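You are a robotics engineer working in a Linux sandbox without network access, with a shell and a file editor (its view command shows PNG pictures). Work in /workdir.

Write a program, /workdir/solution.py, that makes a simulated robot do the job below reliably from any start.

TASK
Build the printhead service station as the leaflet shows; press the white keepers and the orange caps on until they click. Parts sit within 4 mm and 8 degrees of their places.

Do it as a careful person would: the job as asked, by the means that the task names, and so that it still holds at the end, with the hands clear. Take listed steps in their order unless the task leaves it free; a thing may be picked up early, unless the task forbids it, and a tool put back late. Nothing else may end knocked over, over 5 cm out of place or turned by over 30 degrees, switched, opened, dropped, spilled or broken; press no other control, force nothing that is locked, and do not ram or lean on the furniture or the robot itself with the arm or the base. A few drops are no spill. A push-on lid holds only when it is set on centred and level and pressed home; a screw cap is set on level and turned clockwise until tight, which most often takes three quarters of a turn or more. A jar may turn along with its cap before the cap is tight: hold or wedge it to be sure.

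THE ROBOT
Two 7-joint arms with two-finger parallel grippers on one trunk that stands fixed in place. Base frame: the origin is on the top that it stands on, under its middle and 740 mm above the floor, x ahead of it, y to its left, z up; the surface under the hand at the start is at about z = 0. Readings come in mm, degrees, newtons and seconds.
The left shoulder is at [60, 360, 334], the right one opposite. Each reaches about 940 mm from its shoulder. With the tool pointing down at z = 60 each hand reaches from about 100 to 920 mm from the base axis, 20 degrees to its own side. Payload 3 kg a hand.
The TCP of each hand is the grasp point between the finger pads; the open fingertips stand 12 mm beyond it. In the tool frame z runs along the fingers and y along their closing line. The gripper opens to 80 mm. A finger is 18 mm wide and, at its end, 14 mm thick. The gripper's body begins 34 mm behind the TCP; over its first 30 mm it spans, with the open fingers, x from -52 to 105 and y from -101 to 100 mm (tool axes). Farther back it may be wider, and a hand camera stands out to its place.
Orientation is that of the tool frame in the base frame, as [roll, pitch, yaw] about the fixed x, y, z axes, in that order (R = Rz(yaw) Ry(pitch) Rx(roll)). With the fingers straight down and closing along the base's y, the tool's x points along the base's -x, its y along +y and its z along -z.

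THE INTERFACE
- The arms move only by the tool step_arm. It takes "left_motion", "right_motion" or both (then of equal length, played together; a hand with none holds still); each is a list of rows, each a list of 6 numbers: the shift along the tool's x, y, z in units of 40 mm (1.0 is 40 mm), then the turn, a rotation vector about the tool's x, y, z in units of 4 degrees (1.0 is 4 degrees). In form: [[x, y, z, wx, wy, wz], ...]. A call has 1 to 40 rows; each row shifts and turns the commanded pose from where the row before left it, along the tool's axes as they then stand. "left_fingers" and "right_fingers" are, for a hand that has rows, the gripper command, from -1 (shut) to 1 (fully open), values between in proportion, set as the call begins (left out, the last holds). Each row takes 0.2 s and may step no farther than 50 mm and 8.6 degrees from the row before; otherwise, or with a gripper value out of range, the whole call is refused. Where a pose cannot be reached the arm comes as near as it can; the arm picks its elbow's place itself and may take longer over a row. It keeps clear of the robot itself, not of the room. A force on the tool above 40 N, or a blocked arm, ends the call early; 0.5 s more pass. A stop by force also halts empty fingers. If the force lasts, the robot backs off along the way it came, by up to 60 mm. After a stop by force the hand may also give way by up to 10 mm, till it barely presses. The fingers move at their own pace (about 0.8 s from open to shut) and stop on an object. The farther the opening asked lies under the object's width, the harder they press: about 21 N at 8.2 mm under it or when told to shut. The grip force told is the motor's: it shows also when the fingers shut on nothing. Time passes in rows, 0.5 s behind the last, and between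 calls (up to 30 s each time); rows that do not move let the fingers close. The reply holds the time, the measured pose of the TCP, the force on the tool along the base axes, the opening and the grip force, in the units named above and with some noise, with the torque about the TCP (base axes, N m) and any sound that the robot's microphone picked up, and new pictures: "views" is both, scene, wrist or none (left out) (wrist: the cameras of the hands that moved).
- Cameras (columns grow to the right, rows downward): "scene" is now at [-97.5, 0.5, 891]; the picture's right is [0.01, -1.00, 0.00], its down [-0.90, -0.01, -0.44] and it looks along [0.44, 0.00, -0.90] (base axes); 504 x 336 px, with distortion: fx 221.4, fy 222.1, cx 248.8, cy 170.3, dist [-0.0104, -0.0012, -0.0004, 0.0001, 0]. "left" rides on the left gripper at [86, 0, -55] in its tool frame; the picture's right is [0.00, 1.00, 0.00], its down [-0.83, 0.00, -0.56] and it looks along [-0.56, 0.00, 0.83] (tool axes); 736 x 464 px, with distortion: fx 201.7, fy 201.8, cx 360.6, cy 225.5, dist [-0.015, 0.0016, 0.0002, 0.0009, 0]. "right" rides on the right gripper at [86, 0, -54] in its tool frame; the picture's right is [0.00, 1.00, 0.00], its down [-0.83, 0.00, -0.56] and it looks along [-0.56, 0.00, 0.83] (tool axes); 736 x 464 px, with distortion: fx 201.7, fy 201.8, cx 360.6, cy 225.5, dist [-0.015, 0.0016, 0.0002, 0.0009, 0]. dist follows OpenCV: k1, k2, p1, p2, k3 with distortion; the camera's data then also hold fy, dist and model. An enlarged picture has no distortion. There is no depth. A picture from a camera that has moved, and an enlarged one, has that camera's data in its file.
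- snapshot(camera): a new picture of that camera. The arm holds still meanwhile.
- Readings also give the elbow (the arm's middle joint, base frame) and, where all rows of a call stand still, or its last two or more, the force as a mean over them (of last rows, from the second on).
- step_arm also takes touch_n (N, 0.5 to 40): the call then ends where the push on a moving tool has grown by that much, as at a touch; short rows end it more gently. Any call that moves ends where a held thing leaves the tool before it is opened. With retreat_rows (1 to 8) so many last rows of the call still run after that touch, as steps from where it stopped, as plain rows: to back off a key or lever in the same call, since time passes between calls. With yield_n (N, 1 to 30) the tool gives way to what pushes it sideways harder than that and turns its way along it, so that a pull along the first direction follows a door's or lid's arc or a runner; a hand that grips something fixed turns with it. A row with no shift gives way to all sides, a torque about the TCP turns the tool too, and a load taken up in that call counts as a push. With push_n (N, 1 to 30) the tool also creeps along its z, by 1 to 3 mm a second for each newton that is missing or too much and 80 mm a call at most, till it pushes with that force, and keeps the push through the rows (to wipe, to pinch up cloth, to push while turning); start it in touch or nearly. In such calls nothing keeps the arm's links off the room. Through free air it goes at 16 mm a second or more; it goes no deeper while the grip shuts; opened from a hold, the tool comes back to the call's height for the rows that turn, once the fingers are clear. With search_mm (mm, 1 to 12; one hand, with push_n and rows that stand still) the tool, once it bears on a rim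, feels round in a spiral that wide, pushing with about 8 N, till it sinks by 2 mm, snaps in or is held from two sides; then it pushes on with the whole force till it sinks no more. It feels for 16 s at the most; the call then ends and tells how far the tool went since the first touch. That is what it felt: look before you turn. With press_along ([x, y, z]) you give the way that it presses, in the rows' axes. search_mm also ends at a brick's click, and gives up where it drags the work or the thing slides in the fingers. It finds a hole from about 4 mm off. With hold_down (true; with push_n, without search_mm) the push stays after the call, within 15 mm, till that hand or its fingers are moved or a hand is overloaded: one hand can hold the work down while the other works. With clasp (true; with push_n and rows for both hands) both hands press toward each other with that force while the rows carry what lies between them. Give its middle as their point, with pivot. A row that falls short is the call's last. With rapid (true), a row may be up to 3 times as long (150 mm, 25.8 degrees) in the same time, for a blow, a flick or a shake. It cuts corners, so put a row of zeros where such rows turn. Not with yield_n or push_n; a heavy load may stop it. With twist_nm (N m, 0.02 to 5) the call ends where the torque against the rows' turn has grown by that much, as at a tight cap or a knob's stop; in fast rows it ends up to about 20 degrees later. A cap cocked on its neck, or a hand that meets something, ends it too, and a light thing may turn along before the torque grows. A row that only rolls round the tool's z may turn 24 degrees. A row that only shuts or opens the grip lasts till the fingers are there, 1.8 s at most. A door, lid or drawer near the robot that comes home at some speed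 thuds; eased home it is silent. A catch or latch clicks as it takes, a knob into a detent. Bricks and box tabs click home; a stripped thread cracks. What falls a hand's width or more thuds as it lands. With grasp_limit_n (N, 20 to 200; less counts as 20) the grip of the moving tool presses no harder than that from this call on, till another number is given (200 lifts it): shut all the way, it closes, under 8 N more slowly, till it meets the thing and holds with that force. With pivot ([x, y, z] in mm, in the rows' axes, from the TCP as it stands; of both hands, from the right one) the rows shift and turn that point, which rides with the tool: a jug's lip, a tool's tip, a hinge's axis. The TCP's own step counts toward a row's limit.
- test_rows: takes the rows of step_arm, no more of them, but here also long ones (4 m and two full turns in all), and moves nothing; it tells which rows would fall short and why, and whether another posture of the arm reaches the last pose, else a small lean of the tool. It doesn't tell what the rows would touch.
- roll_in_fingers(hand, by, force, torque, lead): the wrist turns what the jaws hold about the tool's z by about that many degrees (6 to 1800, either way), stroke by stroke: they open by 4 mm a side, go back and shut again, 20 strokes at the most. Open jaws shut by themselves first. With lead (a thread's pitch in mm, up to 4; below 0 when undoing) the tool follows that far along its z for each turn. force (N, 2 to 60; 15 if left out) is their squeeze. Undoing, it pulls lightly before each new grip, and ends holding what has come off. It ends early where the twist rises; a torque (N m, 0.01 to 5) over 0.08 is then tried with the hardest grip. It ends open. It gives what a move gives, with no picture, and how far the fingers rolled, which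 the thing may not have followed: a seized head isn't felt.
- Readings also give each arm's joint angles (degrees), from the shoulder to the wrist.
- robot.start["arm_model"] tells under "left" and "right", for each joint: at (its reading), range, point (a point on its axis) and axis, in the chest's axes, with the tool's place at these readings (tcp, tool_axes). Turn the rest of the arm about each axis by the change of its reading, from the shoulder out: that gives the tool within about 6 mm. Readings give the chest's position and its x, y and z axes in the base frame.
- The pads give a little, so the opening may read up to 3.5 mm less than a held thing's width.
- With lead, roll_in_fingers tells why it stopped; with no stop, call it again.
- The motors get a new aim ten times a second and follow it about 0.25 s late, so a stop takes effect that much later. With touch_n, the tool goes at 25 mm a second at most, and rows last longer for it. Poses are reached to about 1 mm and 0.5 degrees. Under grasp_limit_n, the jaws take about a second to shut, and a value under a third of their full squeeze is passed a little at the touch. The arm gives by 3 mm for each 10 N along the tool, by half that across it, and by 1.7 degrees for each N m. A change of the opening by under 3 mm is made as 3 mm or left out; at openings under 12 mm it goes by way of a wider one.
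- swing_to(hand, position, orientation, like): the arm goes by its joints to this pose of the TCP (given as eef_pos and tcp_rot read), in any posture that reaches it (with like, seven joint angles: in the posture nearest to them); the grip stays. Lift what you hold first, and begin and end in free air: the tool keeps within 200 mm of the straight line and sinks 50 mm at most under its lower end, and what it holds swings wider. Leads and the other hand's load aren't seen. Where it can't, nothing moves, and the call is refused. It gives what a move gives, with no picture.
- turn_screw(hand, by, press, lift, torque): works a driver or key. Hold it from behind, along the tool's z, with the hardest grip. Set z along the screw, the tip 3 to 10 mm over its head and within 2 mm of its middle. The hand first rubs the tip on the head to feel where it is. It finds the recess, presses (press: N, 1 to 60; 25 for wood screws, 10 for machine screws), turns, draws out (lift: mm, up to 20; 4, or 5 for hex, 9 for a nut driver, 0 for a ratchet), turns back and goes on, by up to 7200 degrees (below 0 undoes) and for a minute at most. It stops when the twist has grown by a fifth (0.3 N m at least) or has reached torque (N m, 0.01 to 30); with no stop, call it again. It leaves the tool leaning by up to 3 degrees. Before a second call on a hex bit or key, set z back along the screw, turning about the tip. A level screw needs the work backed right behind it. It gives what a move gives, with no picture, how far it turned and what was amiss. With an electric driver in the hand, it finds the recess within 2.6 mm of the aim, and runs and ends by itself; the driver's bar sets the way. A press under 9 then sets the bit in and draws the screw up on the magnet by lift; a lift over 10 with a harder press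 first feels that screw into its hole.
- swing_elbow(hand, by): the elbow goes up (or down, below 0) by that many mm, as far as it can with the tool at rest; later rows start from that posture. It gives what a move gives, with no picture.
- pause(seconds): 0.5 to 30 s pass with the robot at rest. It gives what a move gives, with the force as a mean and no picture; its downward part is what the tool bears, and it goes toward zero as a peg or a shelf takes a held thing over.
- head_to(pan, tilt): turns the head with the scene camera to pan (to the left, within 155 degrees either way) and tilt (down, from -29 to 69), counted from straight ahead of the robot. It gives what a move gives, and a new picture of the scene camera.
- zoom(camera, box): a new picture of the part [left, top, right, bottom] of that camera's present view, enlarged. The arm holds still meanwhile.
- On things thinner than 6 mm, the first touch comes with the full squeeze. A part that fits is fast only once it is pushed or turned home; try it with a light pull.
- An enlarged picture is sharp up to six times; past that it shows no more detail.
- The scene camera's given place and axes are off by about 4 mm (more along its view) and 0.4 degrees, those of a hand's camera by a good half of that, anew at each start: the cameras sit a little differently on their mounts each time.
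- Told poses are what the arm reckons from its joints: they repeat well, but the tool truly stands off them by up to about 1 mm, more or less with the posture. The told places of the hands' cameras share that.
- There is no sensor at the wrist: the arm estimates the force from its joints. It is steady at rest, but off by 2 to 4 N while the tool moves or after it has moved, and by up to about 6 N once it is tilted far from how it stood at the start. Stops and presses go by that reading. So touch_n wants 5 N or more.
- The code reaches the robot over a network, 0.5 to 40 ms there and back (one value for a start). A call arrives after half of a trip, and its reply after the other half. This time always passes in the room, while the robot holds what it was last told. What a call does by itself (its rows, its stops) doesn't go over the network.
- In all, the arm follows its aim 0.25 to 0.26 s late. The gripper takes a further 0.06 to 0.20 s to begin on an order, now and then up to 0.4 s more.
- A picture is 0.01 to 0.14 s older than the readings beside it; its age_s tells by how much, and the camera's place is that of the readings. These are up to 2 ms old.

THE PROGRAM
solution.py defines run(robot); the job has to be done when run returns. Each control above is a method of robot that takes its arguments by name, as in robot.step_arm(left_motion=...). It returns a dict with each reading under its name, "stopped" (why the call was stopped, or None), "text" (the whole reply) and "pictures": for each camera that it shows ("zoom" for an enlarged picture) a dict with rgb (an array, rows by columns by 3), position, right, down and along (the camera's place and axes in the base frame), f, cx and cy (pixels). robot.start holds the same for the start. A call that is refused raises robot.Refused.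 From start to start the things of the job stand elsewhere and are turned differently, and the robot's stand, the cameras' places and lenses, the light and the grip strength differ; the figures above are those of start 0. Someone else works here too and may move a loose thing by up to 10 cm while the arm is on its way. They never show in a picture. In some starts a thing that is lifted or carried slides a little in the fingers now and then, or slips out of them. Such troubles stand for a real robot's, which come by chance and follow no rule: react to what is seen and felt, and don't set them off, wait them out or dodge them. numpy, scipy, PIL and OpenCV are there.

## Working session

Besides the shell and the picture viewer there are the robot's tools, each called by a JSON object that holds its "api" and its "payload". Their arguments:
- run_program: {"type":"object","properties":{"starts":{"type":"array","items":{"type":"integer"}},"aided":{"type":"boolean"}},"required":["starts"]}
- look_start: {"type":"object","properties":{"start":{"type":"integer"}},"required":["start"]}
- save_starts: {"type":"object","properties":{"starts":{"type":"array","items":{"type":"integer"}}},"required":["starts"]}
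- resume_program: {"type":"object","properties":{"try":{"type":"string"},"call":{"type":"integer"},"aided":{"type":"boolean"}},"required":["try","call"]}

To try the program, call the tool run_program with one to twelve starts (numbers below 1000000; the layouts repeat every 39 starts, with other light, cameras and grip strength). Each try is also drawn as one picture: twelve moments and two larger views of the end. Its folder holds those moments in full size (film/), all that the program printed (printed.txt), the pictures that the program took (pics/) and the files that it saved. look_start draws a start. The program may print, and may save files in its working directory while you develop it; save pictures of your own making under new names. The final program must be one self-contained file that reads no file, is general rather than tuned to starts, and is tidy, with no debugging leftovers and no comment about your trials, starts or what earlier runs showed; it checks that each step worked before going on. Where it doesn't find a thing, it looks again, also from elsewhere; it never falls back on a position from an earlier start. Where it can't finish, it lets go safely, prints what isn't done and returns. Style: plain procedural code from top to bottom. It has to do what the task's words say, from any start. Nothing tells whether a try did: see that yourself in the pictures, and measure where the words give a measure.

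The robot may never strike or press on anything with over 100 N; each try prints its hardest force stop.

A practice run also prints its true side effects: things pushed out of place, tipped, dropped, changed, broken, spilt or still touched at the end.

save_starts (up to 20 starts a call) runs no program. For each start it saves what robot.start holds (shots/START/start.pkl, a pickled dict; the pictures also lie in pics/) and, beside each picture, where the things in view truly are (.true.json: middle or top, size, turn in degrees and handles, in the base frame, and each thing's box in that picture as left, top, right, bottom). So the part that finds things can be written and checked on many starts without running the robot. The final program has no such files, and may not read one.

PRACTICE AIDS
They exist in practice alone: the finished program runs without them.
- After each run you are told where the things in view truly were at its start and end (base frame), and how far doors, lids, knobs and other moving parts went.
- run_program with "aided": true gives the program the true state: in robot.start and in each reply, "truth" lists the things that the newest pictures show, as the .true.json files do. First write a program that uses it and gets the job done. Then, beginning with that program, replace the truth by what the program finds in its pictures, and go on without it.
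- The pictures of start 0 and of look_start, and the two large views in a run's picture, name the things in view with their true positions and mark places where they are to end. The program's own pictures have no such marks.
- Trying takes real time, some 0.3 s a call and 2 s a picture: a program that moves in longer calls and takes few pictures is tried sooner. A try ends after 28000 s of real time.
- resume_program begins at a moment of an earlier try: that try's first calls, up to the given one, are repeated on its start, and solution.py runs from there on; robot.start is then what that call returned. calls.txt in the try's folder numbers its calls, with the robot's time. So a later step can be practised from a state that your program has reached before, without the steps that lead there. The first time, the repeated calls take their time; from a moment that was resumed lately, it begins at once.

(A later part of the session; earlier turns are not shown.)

{"api": "run_program", "payload": {"starts": [13], "aided": true}}

```text
start 13: the program ran to its end; ended at 372 s after 259 calls; force stops 0; side effects: none; picture: runs/011_start13/film.png
truly, at the start (base frame, mm): station chassis middle [313.0, -8.0, 21.0], turned -90.0 degrees; waste ink pad middle [322.0, 251.0, 14.0], turned 3.0 degrees; spittoon hood middle [160.0, 193.0, 17.0], turned -149.0 degrees; nozzle wiper middle [295.0, 360.0, 16.0], turned -107.0 degrees; nozzle wiper middle [434.0, -6.0, 16.0], turned 101.0 degrees; sled spring middle [131.0, -52.0, 10.0], turned 25.0 degrees; cap sled middle [458.0, -181.0, 6.0], turned -118.0 degrees; post keeper middle [185.0, -195.0, 7.0], turned 158.0 degrees; post keeper middle [338.0, -306.0, 7.0], turned 109.0 degrees;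 nozzle cap middle [386.0, -5.0, 7.0], turned 56.0 degrees; nozzle cap middle [231.0, 0.0, 7.0], turned -121.0 degrees; nozzle cap middle [330.0, -208.0, 7.0], turned -175.0 degrees; nozzle cap middle [442.0, -94.0, 7.0], turned -87.0 degrees; leaflet middle [610.0, -25.0, 133.0], turned -90.0 degrees; pack of surface wipes middle [601.0, 395.0, 27.0], turned -83.0 degrees
truly, at the end (base frame, mm): station chassis middle [312.0, -8.0, 21.0], turned -90.0 degrees; waste ink pad middle [312.0, 77.0, 20.0], turned -90.0 degrees; spittoon hood middle [312.0, 78.0, 23.0], turned -90.0 degrees; nozzle wiper middle [296.0, 28.0, 22.0], turned 90.0 degrees; nozzle wiper middle [328.0, 28.0, 22.0], turned 90.0 degrees; sled spring middle [312.0, -7.0, 16.0], turned -20.0 degrees; cap sled middle [312.0, -56.0, 32.0], turned -90.0 degrees; post keeper middle [312.0, -8.0, 39.0], turned -180.0 degrees; post keeper middle [312.0, -104.0, 39.0], turned 135.0 degrees; nozzle cap middle [312.0, -28.0, 41.0], turned 90.0 degrees; nozzle cap middle [276.0, 237.0, 9.0], turned 14.0 degrees; nozzle cap middle [330.0, -208.0, 7.0], turned -175.0 degrees; nozzle cap middle [442.0, -94.0, 7.0], turned -87.0 degrees; pack of surface wipes middle [601.0, 395.0, 27.0], turned -83.0 degrees; mug middle [601.0, 785.0, 48.0], turned -125.0 degrees; leaflet middle [610.0, -25.0, 133.0], turned -90.0 degrees
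```

```bash
cd /workdir; cat tmp/p1.txt; grep -vn "^    view" runs/011_start13/log.txt | cut -d: -f2- | cut -c1-230 | sed -n '17,75p'
```

```text
7 87 pad:[r 0/0 c29 21] hood:[r 0/0 c21 11] spring:[l 0/0 c23 21] spring:[r -8/-8 c43 22] wiper:[r 0/0 c27 21] wiper:[l 0/0 c34 11] sled:[l 0/0 c30 12] keeper:[l 0/0 c34 21] keeper:[l 0/0 c45 12] cap:[l -8/-8 c13 21][l 42/-32 c18 22][l 0/0 c29 21] cap:[l -32/42 c20 22][l 0/0 c35 22] cap:[l 0/0 c11 31][l -32/42 c18 33][l 16/16 c35 21]
21 89 pad:[l -16/-16 c39 22] hood:[r 0/0 c19 21] spring:[r 0/0 c23 11] spring:[r -8/-8 c32 13] wiper:[r 0/0 c19 31] wiper:[r 0/0 c37 22] sled:[r -8/-8 c26 11] keeper:[r -8/-8 c21 11] keeper:[r -8/-8 c41 12] cap:[r -32/42 c19 21][r 0/0 c28 21] cap:[l 0/0 c15 22][l -32/42 c15 33][r 0/0 c36 32] cap:[l -32/42 c12 22][l 16/16 c50 22] cap:[l -32/42 c13 33][r 34/34 c36 12]
10 53 pad:[r 0/0 c49 22] hood:[r 0/0 c43 11] spring:[r 0/0 c27 11] spring:[r 0/0 c23 11] wiper:[r 0/0 c41 11] wiper:[r -8/-8 c61 12] sled:[r 0/0 c17 31] keeper:[r 0/0 c39 11] keeper:[r 0/0 c31 11] cap:[r 0/0 c12 11][r -32/42 c16 22][r 0/0 c31 21] cap:[r -32/42 c14 22][r 0/0 c28 21] cap:[r -32/42 c15 23][r 0/0 c26 21] cap:[r -32/42 c15 23][r 0/0 c25 21]
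16 40 pad:[r 0/0 c24 21] hood:[r -16/-16 c20 22] spring:[r 0/0 c21 12] spring:[r 0/0 c24 11] wiper:[r 0/0 c21 11] wiper:[r 0/0 c35 11] sled:[l 0/0 c16 21] keeper:[l -8/-8 c27 33] keeper:[l 0/0 c31 11] cap:[l -32/42 c16 22][l 0/0 c28 21] cap:[l 42/-32 c16 12][l 0/0 c28 21] cap:[l 0/0 c13 11][l -32/42 c19 22][l 0/0 c27 21] cap:[l 0/0 c13 23][l -32/42 c19 23][l 0/0 c26 21]
   53   32.7 step_ r {'right_fingers': 0.1499999999999999} [322.2, 250.7, 93.7] F [1.5, 0.5, 0.0] w 46.0 
   53   33.4 step_ r  [321.6, 251.4, 73.9] F [0.9, 1.0, -0.5] w 46.0 
   55   35.8 step_ r {'touch_n': 7} [321.5, 251.5, 28.7] F [2.6, 1.0, 0.9] w 46.0 
   58   37.3 step_ r {'right_fingers': -1.0} [321.4, 251.4, 29.1] F [1.9, 1.6, -0.4] w 27.2 
    took [-0.35  0.32  0.6  -0.    0.1  -0.17] 36.0 27.2
   60   38.4 step_ r  [321.4, 251.1, 94.0] F [2.2, 1.0, -1.3] w 27.2 
   64   41.2 swing r  [313.4, 77.9, 96.5] F [2.3, 1.2, -0.6] w 27.2 [ 59  17   1 136  -1  26  61]
    station [ 0.78 -1.06  0.05 -0.   -0.    0.34] 0.66
    grip [ 0.24  0.   -0.42  0.01  0.07  0.  ] 0.57
   68   42.5 step_ r  [314.3, 76.9, 54.6] F [0.7, 0.8, 0.2] w 27.2 
    above [ 0.69  0.01  0.5  -0.1  -0.2   0.04]
   70   43.4 step_ r  [312.7, 77.2, 51.7] F [0.9, 0.8, 1.3] w 27.2 
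    lined [-0.91  0.31  0.6  -0.    0.3   0.04]
   73   46.1 step_ r {'touch_n': 7} [312.5, 77.1, 35.0] F [1.6, 0.5, 0.9] w 27.2  stopped in row 11 (right hand): the force on the tool changed by as much as was asked; the commanded pose now lies on the row's line, as far along a
    down [-1.11  0.21  0.1  -0.    0.2   0.04]
   75   47.4 step_ r {'right_fingers': 0.0} [312.5, 77.1, 34.9] F [1.7, 0.5, 0.2] w 40.2 
   76   49.0 step_ r  [313.4, 76.6, 100.2] F [1.4, 1.3, 0.2] w 40.2 
    PLAN hood ('right', True)
   81   52.8 swing r  [159.9, 193.1, 94.5] F [3.0, 1.3, 0.0] w 40.2 [ 78  24   2 125  -1  31 -40]
    refit hood [ 0.47  0.23  0.13 -0.    0.   -0.31] 0.8
   85   54.5 step_ r {'right_fingers': 0.4750000000000001} [160.0, 193.0, 94.3] F [3.0, 1.3, 0.1] w 59.2 
   86   55.2 step_ r  [160.1, 193.1, 73.6] F [1.9, 0.3, 1.2] w 59.2 
   87   57.5 step_ r {'touch_n': 7} [160.0, 193.2, 28.8] F [0.5, 1.1, 1.0] w 59.2 
   89   59.4 step_ r {'right_fingers': -1.0} [160.0, 193.2, 28.9] F [2.0, 1.1, 0.3] w 48.5 
    took [-0.47 -0.03 -0.1  -0.05  0.09 -0.19] 49.0 48.5
   91   60.5 step_ r  [160.5, 192.8, 94.0] F [1.2, 0.8, -1.5] w 48.5 
   95   63.2 swing r  [313.0, 76.6, 99.4] F [0.5, 1.7, -0.5] w 48.5 [  57   17    2  137   -2   26 -119]
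    station [-1.37  0.85 -0.02 -0.   -0.   -0.24] 0.68
    grip [ 0.23 -0.11 -0.27 -0.08  0.13 -0.09] 0.81
  100   64.6 step_ r  [311.7, 77.5, 66.9] F [1.5, 0.2, 0.1] w 48.5 
    above [-0.36 -0.35 -0.8   0.1  -0.1   0.1 ]
  102   65.6 step_ r  [312.5, 78.0, 64.6] F [1.4, -0.1, -0.3] w 48.5 
    lined [ 0.44  0.15 -0.1   0.1  -0.1   0.1 ]
  108   69.4 step_ r {'touch_n': 7} [312.5, 78.1, 34.9] F [0.7, 1.6, 1.9] w 48.5  stopped in row 17 (right hand): the force on the tool changed by as much as was asked; the commanded pose now lies on the row's line, as far along a
    down [ 0.44  0.25  0.2  -0.   -0.1   0.1 ]
  110   71.0 step_ r {'right_fingers': 0.32499999999999996} [312.5, 78.1, 34.8] F [0.6, 1.6, 1.3] w 53.5 
  111   72.5 step_ r  [312.5, 78.3, 99.6] F [0.8, 1.0, -1.1] w 53.5 
    PLAN spring ('right', True)
  121   78.1 swing r  [131.1, -52.6, 87.1] F [1.7, 0.0, -0.5] w 53.5 [ 71  -2   7 171   1  12 -82]
    refit spring [ 0.99  0.54  0.01 -0.   -0.    0.  ] 0.74
  125   79.8 step_ r {'right_fingers': -0.44999999999999996} [131.3, -52.4, 87.0] F [1.6, -0.1, -0.5] w 22.5 
  126   80.6 step_ r  [131.7, -51.5, 66.8] F [0.8, 1.0, 0.0] w 22.5 
  128   82.9 step_ r {'touch_n': 7} [132.3, -51.9, 22.6] F [1.5, 0.4, 0.4] w 22.5 
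  131   84.4 step_ r {'right_fingers': -1.0} [132.3, -51.9, 22.6] F [1.5, 0.4, 0.5] w 11.8 
    took [ 0.31 -0.44  0.6  -0.09  0.04  0.1 ] 12.0 11.8
  134   85.6 step_ r  [131.9, -51.5, 87.0] F [0.7, 1.4, -2.2] w 11.8 
  137   87.0 swing r  [313.0, -8.8, 92.8] F [0.8, 1.1, -0.1] w 11.8 [ 55  10  -1 150   0  20 -56]
    station [ 0.17  0.27  0.01 -0.    0.   -0.19] 0.73
    grip [-1.48 -0.02  0.69  0.    3.82 -0.  ] 0.76
  142   88.3 step_ r  [312.4, -8.4, 69.5] F [0.3, 1.3, 0.8] w 11.8 
    above [-0.37 -0.05 -0.1  -0.06 -0.13  0.  ]
  143   89.2 step_ r  [312.8, -8.4, 66.6] F [1.5, 1.2, -0.1] w 11.8 
    lined [ 0.03 -0.05  0.   -0.09 -0.03 -0.2 ]
  152   94.2 step_ r {'touch_n': 7} [312.9, -7.9, 28.4] F [1.0, 1.1, 0.2] w 11.8  stopped in row 22 (right hand): the force on the tool changed by as much as was asked; the commanded pose now lies on the row's line, as far along a
    down [ 0.13  0.45  0.   -0.09 -0.03 -0.2 ]
  154   95.7 step_ r {'right_fingers': -0.6} [312.9, -7.9, 28.4] F [1.0, 1.1, 0.1] w 15.8 
  156   97.3 step_ r  [313.3, -8.7, 93.3] F [1.4, 1.3, -0.6] w 15.8 
    PLAN spring ('right', True)
  171  106.2 swing r  [536.7, -39.9, 201.0] F [0.6, 0.9, -0.6] w 15.8 [-10  16  44 126 -17  37 -50]
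```

View /workdir/runs/011_start13/film.png

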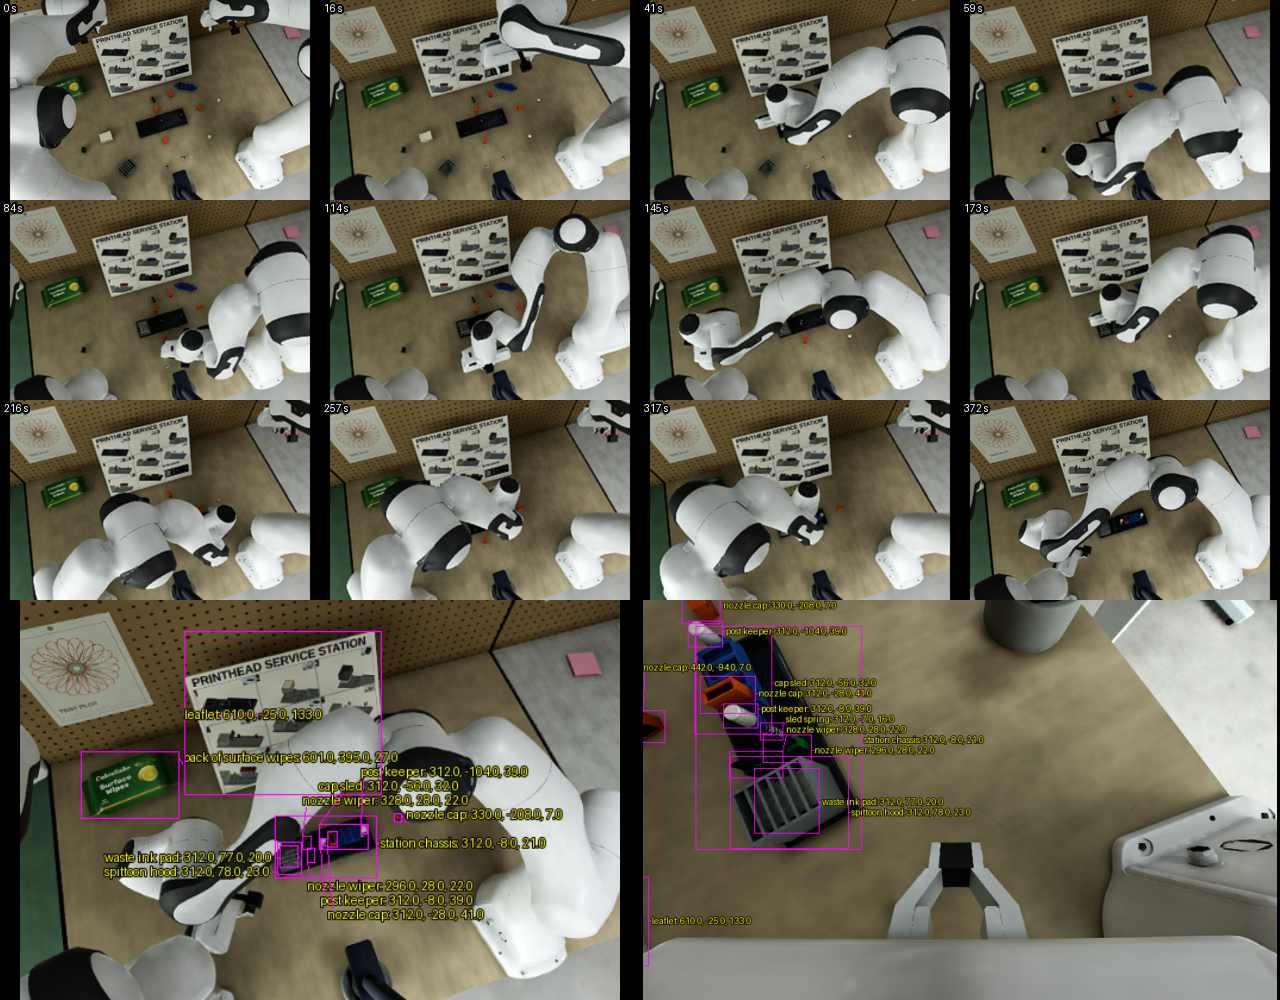

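```bash
cd /workdir; ls; wc -l src/*; cat build.sh
```

```text
__pycache__
ba.py
ba2.py
build.sh
dev_shapes.py
devaid.py
devlib.py
devtail.py
devtruth.py
fingcal.py
mont.py
ortho.py
pics
runs
shots
solution.py
src
start0
tmp
xl.py
  168 src/a_geom.py
   90 src/a_parts.py
  198 src/b_arm.py
  134 src/c_edges.py
  134 src/d_move.py
   10 src/e_find.py
  136 src/f_plan.py
  154 src/g_job.py
 1024 total
#!/bin/bash
# build.sh [extra dev files...] -> solution.py
cd /workdir; cat src/*.py "$@" > solution.py; python3 -m py_compile solution.py
```

```bash
cd /workdir; cat src/a_geom.py src/a_parts.py
```

```text
"""Builds the printhead service station with the two arms, guided by the hand cameras."""

import itertools

import cv2
import numpy as np
from scipy.sparse.csgraph import dijkstra
from scipy.spatial import ConvexHull
from scipy.spatial.transform import Rotation

HANDS = ("left", "right")
RANDOM = np.random.default_rng(0)


# ---------------------------------------------------------------- poses (4 x 4, mm and degrees)


def shift(x=0.0, y=0.0, z=0.0):
    pose = np.eye(4)
    pose[:3, 3] = x, y, z
    return pose


def spin(x=0.0, y=0.0, z=0.0):
    pose = np.eye(4)
    pose[:3, :3] = cv2.Rodrigues(np.radians([x, y, z]))[0]
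    return pose


def frame(axes, position):
    pose = shift(*position)
    pose[:3, :3] = Rotation.from_matrix(np.transpose(axes)).as_matrix()
    return pose


def pointing_down(heading, tilt=0.0):
    """A tool orientation: the camera's side faces the heading, and a positive tilt lifts that side."""
    return spin(z=heading) @ spin(x=180) @ spin(y=tilt)


def inverse(pose):
    return np.linalg.inv(pose)


def apply(pose, points):
    points = np.asarray(points, float)
    moved = points @ np.swapaxes(pose[..., :3, :3], -1, -2)
    return moved + (pose[..., :3, 3] if points.ndim == 1 else pose[..., None, :3, 3])


def nudged(pose, step):
    """The pose shifted by step[:3] and turned about its own origin by step[3:], in the outer axes."""
    result = spin(*step[3:]) @ pose
    result[:3, 3] = pose[:3, 3] + step[:3]
    return result


def step_between(first, second):
    turn = Rotation.from_matrix(second[:3, :3] @ first[:3, :3].T).as_rotvec(degrees=True)
    return np.r_[second[:3, 3] - first[:3, 3], turn]


def near(first, second, mm, degrees):
    step = step_between(first, second)
    return np.linalg.norm(step[:3]) < mm and np.linalg.norm(step[3:]) < degrees


def heading_of(vector):
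    return np.degrees(np.arctan2(vector[1], vector[0]))


def unit(vectors):
    return vectors / np.maximum(np.linalg.norm(vectors, axis=-1, keepdims=True), 1e-9)


# ---------------------------------------------------------------- blocks, for keeping clear of things

CUBE = np.array(list(itertools.product((-1, 1), repeat=3)), float)


def block(x0, x1, y0, y1, z0, z1):
    """A block, as the matrix that maps CUBE onto it."""
    return shift((x0 + x1) / 2, (y0 + y1) / 2, (z0 + z1) / 2) @ np.diag([(x1 - x0) / 2, (y1 - y0) / 2, (z1 - z0) / 2, 1])


def drum(x, y, radius, height):
    return [shift(x, y) @ spin(z=turn) @ block(-radius, radius, -0.42 * radius, 0.42 * radius, 0, height)
            for turn in (0, 45, 90, 135)]


def point_gaps(points, blocks):
    """The distance from each point to the nearest block."""
    half = np.linalg.norm(blocks[:, :3, :3], axis=1)
    local = apply(inverse(blocks), points.reshape(-1, 3))
    outside = np.maximum(np.abs(local) - 1, 0) * half[:, None]
    return np.sqrt((outside ** 2).sum(axis=2).min(axis=0)).reshape(points.shape[:-1])


def block_gaps(first, second):
    """For each of the first blocks, the least gap to the second ones along a separating axis."""
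    one, other = np.broadcast_arrays(first[:, None, :3].swapaxes(-1, -2), second[None, :, :3].swapaxes(-1, -2))
    crossed = np.cross(one[:, :, :3, None], other[:, :, None, :3]).reshape(len(first), len(second), 9, 3)
    axes = unit(np.concatenate([one[:, :, :3], other[:, :, :3], crossed], axis=2)).swapaxes(-1, -2)
    apart = np.abs((one[:, :, 3:] - other[:, :, 3:]) @ axes)[:, :, 0]
    return (apart - np.abs(one[:, :, :3] @ axes).sum(axis=2) - np.abs(other[:, :, :3] @ axes).sum(axis=2)).max(axis=2).min(axis=1)


def lowest(blocks):
    return apply(blocks, CUBE)[..., 2].min()


# ---------------------------------------------------------------- shapes of convex solids, for seeing things


def layers(*rectangles, at=(0, 0)):
    """Corners of a solid through level rectangles, each given as (length, width, height)."""
    return [(at[0] + i * length / 2, at[1] + j * width / 2, z)
            for length, width, z in rectangles for i in (-1, 1) for j in (-1, 1)]


def discs(*circles, at=(0, 0)):
    """Corners of a round solid through level circles, each given as (radius, height)."""
    return [(at[0] + r * np.cos(a), at[1] + r * np.sin(a), z)
            for r, z in circles for a in np.radians(np.arange(0, 360, 15))]


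def walls(length, width, thick, low, high, chamfer, at=(0, 0)):
    """Four mitred walls round an opening, chamfered at the mouth."""
    profile = [(0, low), (thick, low), (thick, high), (chamfer, high), (0, high - chamfer)]
    corners = [(-1, -1), (1, -1), (1, 1), (-1, 1), (-1, -1)]
    return [[(at[0] + i * (length / 2 + out), at[1] + j * (width / 2 + out), z) for i, j in ends for out, z in profile]
            for ends in zip(corners, corners[1:])]


def ring(inner, outer, low, high, at=(0, 0)):
    angles = np.radians(np.arange(0, 361, 20))
    return [[(at[0] + r * np.cos(a), at[1] + r * np.sin(a), z) for a in ends for r in (inner, outer) for z in (low, high)]
            for ends in zip(angles, angles[1:])]


def make_shape(solids):
    points, planes, starts, edges, normals = [], [], [], [], []
    for corners in solids:
        hull = ConvexHull(np.array(corners, float))
        faces, face_of = np.unique(hull.equations.round(4) + 0.0, axis=0, return_inverse=True)
        for triangle, others in enumerate(hull.neighbors):
            for k, other in enumerate(others):
                if triangle < other and face_of[triangle] != face_of[other]:
                    edges.append(np.delete(hull.simplices[triangle], k) + len(points))
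                    normals.append(hull.equations[[triangle, other], :3])
        starts.append(len(planes))
        planes.extend(faces)
        points.extend(corners)
    return dict(solids=[np.array(s, float) for s in solids], points=np.array(points, float), planes=np.array(planes),
                starts=np.array(starts), edges=np.array(edges), normals=np.array(normals))


def cast(shape, pose, origin, rays):
    """How far each ray runs before it meets the shape (inf if it misses), and the face's normal there."""
    planes, starts = shape["planes"].astype(np.float32), shape["starts"]
    slope = (rays @ pose[:3, :3]).astype(np.float32) @ planes[:, :3].T
    slope[slope == 0] = 1e-9
    run = -(planes[:, :3] @ apply(inverse(pose), origin) + planes[:, 3]).astype(np.float32) / slope
    entering = np.where(slope < 0, run, -np.inf)
    enter = np.maximum.reduceat(entering, starts, axis=1)
    leave = np.minimum.reduceat(np.where(slope > 0, run, np.inf), starts, axis=1)
    depth = np.where((enter < leave) & (enter > 0), enter, np.inf).min(axis=1)
    return depth, planes[np.argmax(entering == depth[:, None], axis=1), :3]


# ---------------------------------------------------------------- the parts, each with its origin under its middle

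FLOOR = 5.8
WELL, POSTS, WIPER_POCKETS = (-86, 0), ((0, 0), (96, 0)), ((-36, -16), (-36, 16))
CAP_POCKETS = (-28.5, -9.5, 9.5, 28.5)
RIMS = [block(-19.9, 116, -39.9, -37.2, 5.6, 14.5), block(-19.9, 116, 37.2, 39.9, 5.6, 14.5),
        block(113.2, 116, -37.2, 37.2, 5.6, 14.5)]


def make_kind(colour, size, solids, hold=0.0, blocks=None, is_round=False):
    """hold is the height at which the finger pads take the upright part."""
    whole = block(-size[0] / 2, size[0] / 2, -size[1] / 2, size[1] / 2, 0, size[2])
    return dict(colour=colour, size=np.array(size, float), shape=make_shape(solids), hold=hold,
                blocks=np.array(blocks or [whole]), round=is_round)


KINDS = {
    "chassis": make_kind(
        "dark", (232, 80, 42),
        [layers((231.7, 79.8, 2.8), (231.7, 79.8, 5.6)), *apply(np.array(RIMS), CUBE), *walls(36.8, 52.8, 3, 5.6, 20, 1.5, WELL),
         *(wall for at in WIPER_POCKETS for wall in walls(12.6, 24.6, 3, 5.6, 15, 1.2, at)),
         *(discs((3, 5.6), (3, 40.5), (1.8, 42), at=at) for at in POSTS)],
        blocks=[block(-116, 116, -40, 40, 0, 6), *RIMS, block(-107.4, -64.6, -29.4, 29.4, 0, 20),
                block(-45.3, -26.7, -31.3, 31.3, 0, 15), *(block(x - 3, x + 3, -3, 3, 0, 42) for x, _ in POSTS)]),
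    "pad": make_kind("pale", (36, 52, 28), [layers((34.3, 50.3, 0), (36, 52, 0.85), (36, 52, 27), (34, 50, 28))], 22.5),
    "hood": make_kind(
        "grey", (49, 65, 34),
        [*walls(43.6, 59.6, 2.6, 0, 34, 0.01), *(layers((43.6, 3, 30), (43.6, 3, 34), at=(0, y)) for y in range(-20, 21, 10))], 23),
    "spring": make_kind("grey", (12, 12, 20), [discs((5.4, 0), (6, 0.8), (6, 19.2), (5.4, 20))], 16, is_round=True),
    "wiper": make_kind(
        "green", (12, 24, 31),
        [layers((10.5, 22.5, 0), (12, 24, 0.75), (12, 24, 21)), layers((3.2, 22, 21), (1.4, 22, 31))], 20.5,
        blocks=[block(-6, 6, -12, 12, 0, 21), block(-1.6, 1.6, -11, 11, 21, 31)]),
    "sled": make_kind(
        "blue", (115, 36, 11),
        [layers((78, 36, 0), (78, 36, 6)), *(wall for x in CAP_POCKETS for wall in walls(13.6, 28.6, 3, 6, 11, 1.2, (x, 0))),
         *ring(3.35, 9.5, 0, 5.5, (-48, 0)), *ring(3.35, 9.5, 0, 5.5, (48, 0))], 7,
        blocks=[block(-39, 39, -18, 18, 0, 11), block(-57.5, 57.5, -9.5, 9.5, 0, 5.5)]),
    "keeper": make_kind("pale", (14, 14, 14), [discs((7, 0), (7, 13), (6, 14))], 12, is_round=True),
    "cap": make_kind("orange", (13, 28, 18), [layers((11.4, 26.4, 0), (13, 28, 0.8), (13, 28, 18))], 13),
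}

# The leaflet's steps: each part with its seat in the chassis's frame.
STEPS = [("pad", shift(*WELL, FLOOR)), ("hood", shift(*WELL, FLOOR)),
         *(("spring", shift(*at, FLOOR)) for at in POSTS), *(("wiper", shift(*at, FLOOR)) for at in WIPER_POCKETS),
         ("sled", shift(48, 0, FLOOR + 20)), *(("keeper", shift(*at, FLOOR + 26)) for at in POSTS),
         *(("cap", shift(48 + x, 0, FLOOR + 26)) for x in CAP_POCKETS)]

# How a part can rest, and how many quarter turns that is from upright.
RESTS = [(spin(), 0), (spin(y=90), 1), (spin(x=90), 1), (spin(x=180), 2)]


def resting(kind, turn, x=0.0, y=0.0, level=0.0):
    """The pose of a part that is turned so, with its middle over (x, y) and its lowest point on the level."""
    middle = apply(turn, [0, 0, KINDS[kind]["size"][2] / 2])
    return shift(x - middle[0], y - middle[1], level - apply(turn, KINDS[kind]["shape"]["points"])[:, 2].min()) @ turn


def middle_of(thing):
    return apply(thing["pose"], [0, 0, KINDS[thing["kind"]]["size"][2] / 2])


def blocks_of(thing):
    return thing["pose"] @ KINDS[thing["kind"]]["blocks"]


# ---------------------------------------------------------------- the robot's own build

MOUNT = shift(85.55, 0, -54.2) @ spin(z=90) @ spin(x=-34.23)
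PALM = [block(-24, 24, -101, 101, -45, -34), block(-32, 32, -103, 103, -105, -42), block(-52, -28, -40, 40, -90, -38),
        block(30, 88, -35, 35, -105, -47), block(88, 98, -35, 35, -105, -51), block(98, 106, -35, 35, -105, -60)]
FINGER = [block(-9, 9, 0, 14.5, -7, 12), shift(0, 15.5, -5.9) @ spin(x=31) @ block(-10.5, 10.5, -8, 0, -22, 0),
          block(-11.5, 11.5, 8, 27.5, -35, -22)]
STAND = [*drum(0, 0, 48, 88), block(-140, 72, -27, 27, 88, 110), shift(0, 0, 108) @ spin(y=-8) @ block(-22, 18, -16, 16, 0, 800),
         *(piece for y in (-360, 360) for piece in
           (*drum(60, y, 72, 140), block(-95, 58, y - 92, y + 92, 0, 25), block(-95, 60, y - 72, y + 72, 0, 105)))]

# Sharp edges of one finger, as pairs of ends (x, y out from the pad's face, z in the tool frame).
FINGER_LINES = np.array([
    [(8.93, 9.36, -5.87), (8.83, 9.41, 7.76)], [(7.14, 9.76, 11.01), (7.1, -0.49, 10.79)],
    [(-8.69, 8.06, -5.68), (-8.8, 0.1, -5.41)], [(-8.8, 0.1, -5.41), (-8.66, -0.04, 0.66)],
    [(8.74, 7.97, -6.01), (-7.51, 7.97, -6.04)], [(8.77, 14.41, -5.89), (8.79, 14.29, 7.6)],
    [(8.82, 15.93, -6.18), (10.14, 23.25, -19.19)], [(-8.83, 8.22, -6.64), (-10.06, 15.01, -18.12)],
    [(7.2, 14.46, 11.0), (7.38, 10.5, 10.89)]])


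def hand_blocks(opening):
    return np.array([spin(z=side) @ shift(y=opening / 2) @ piece for side in (0, 180) for piece in FINGER] + PALM)
```

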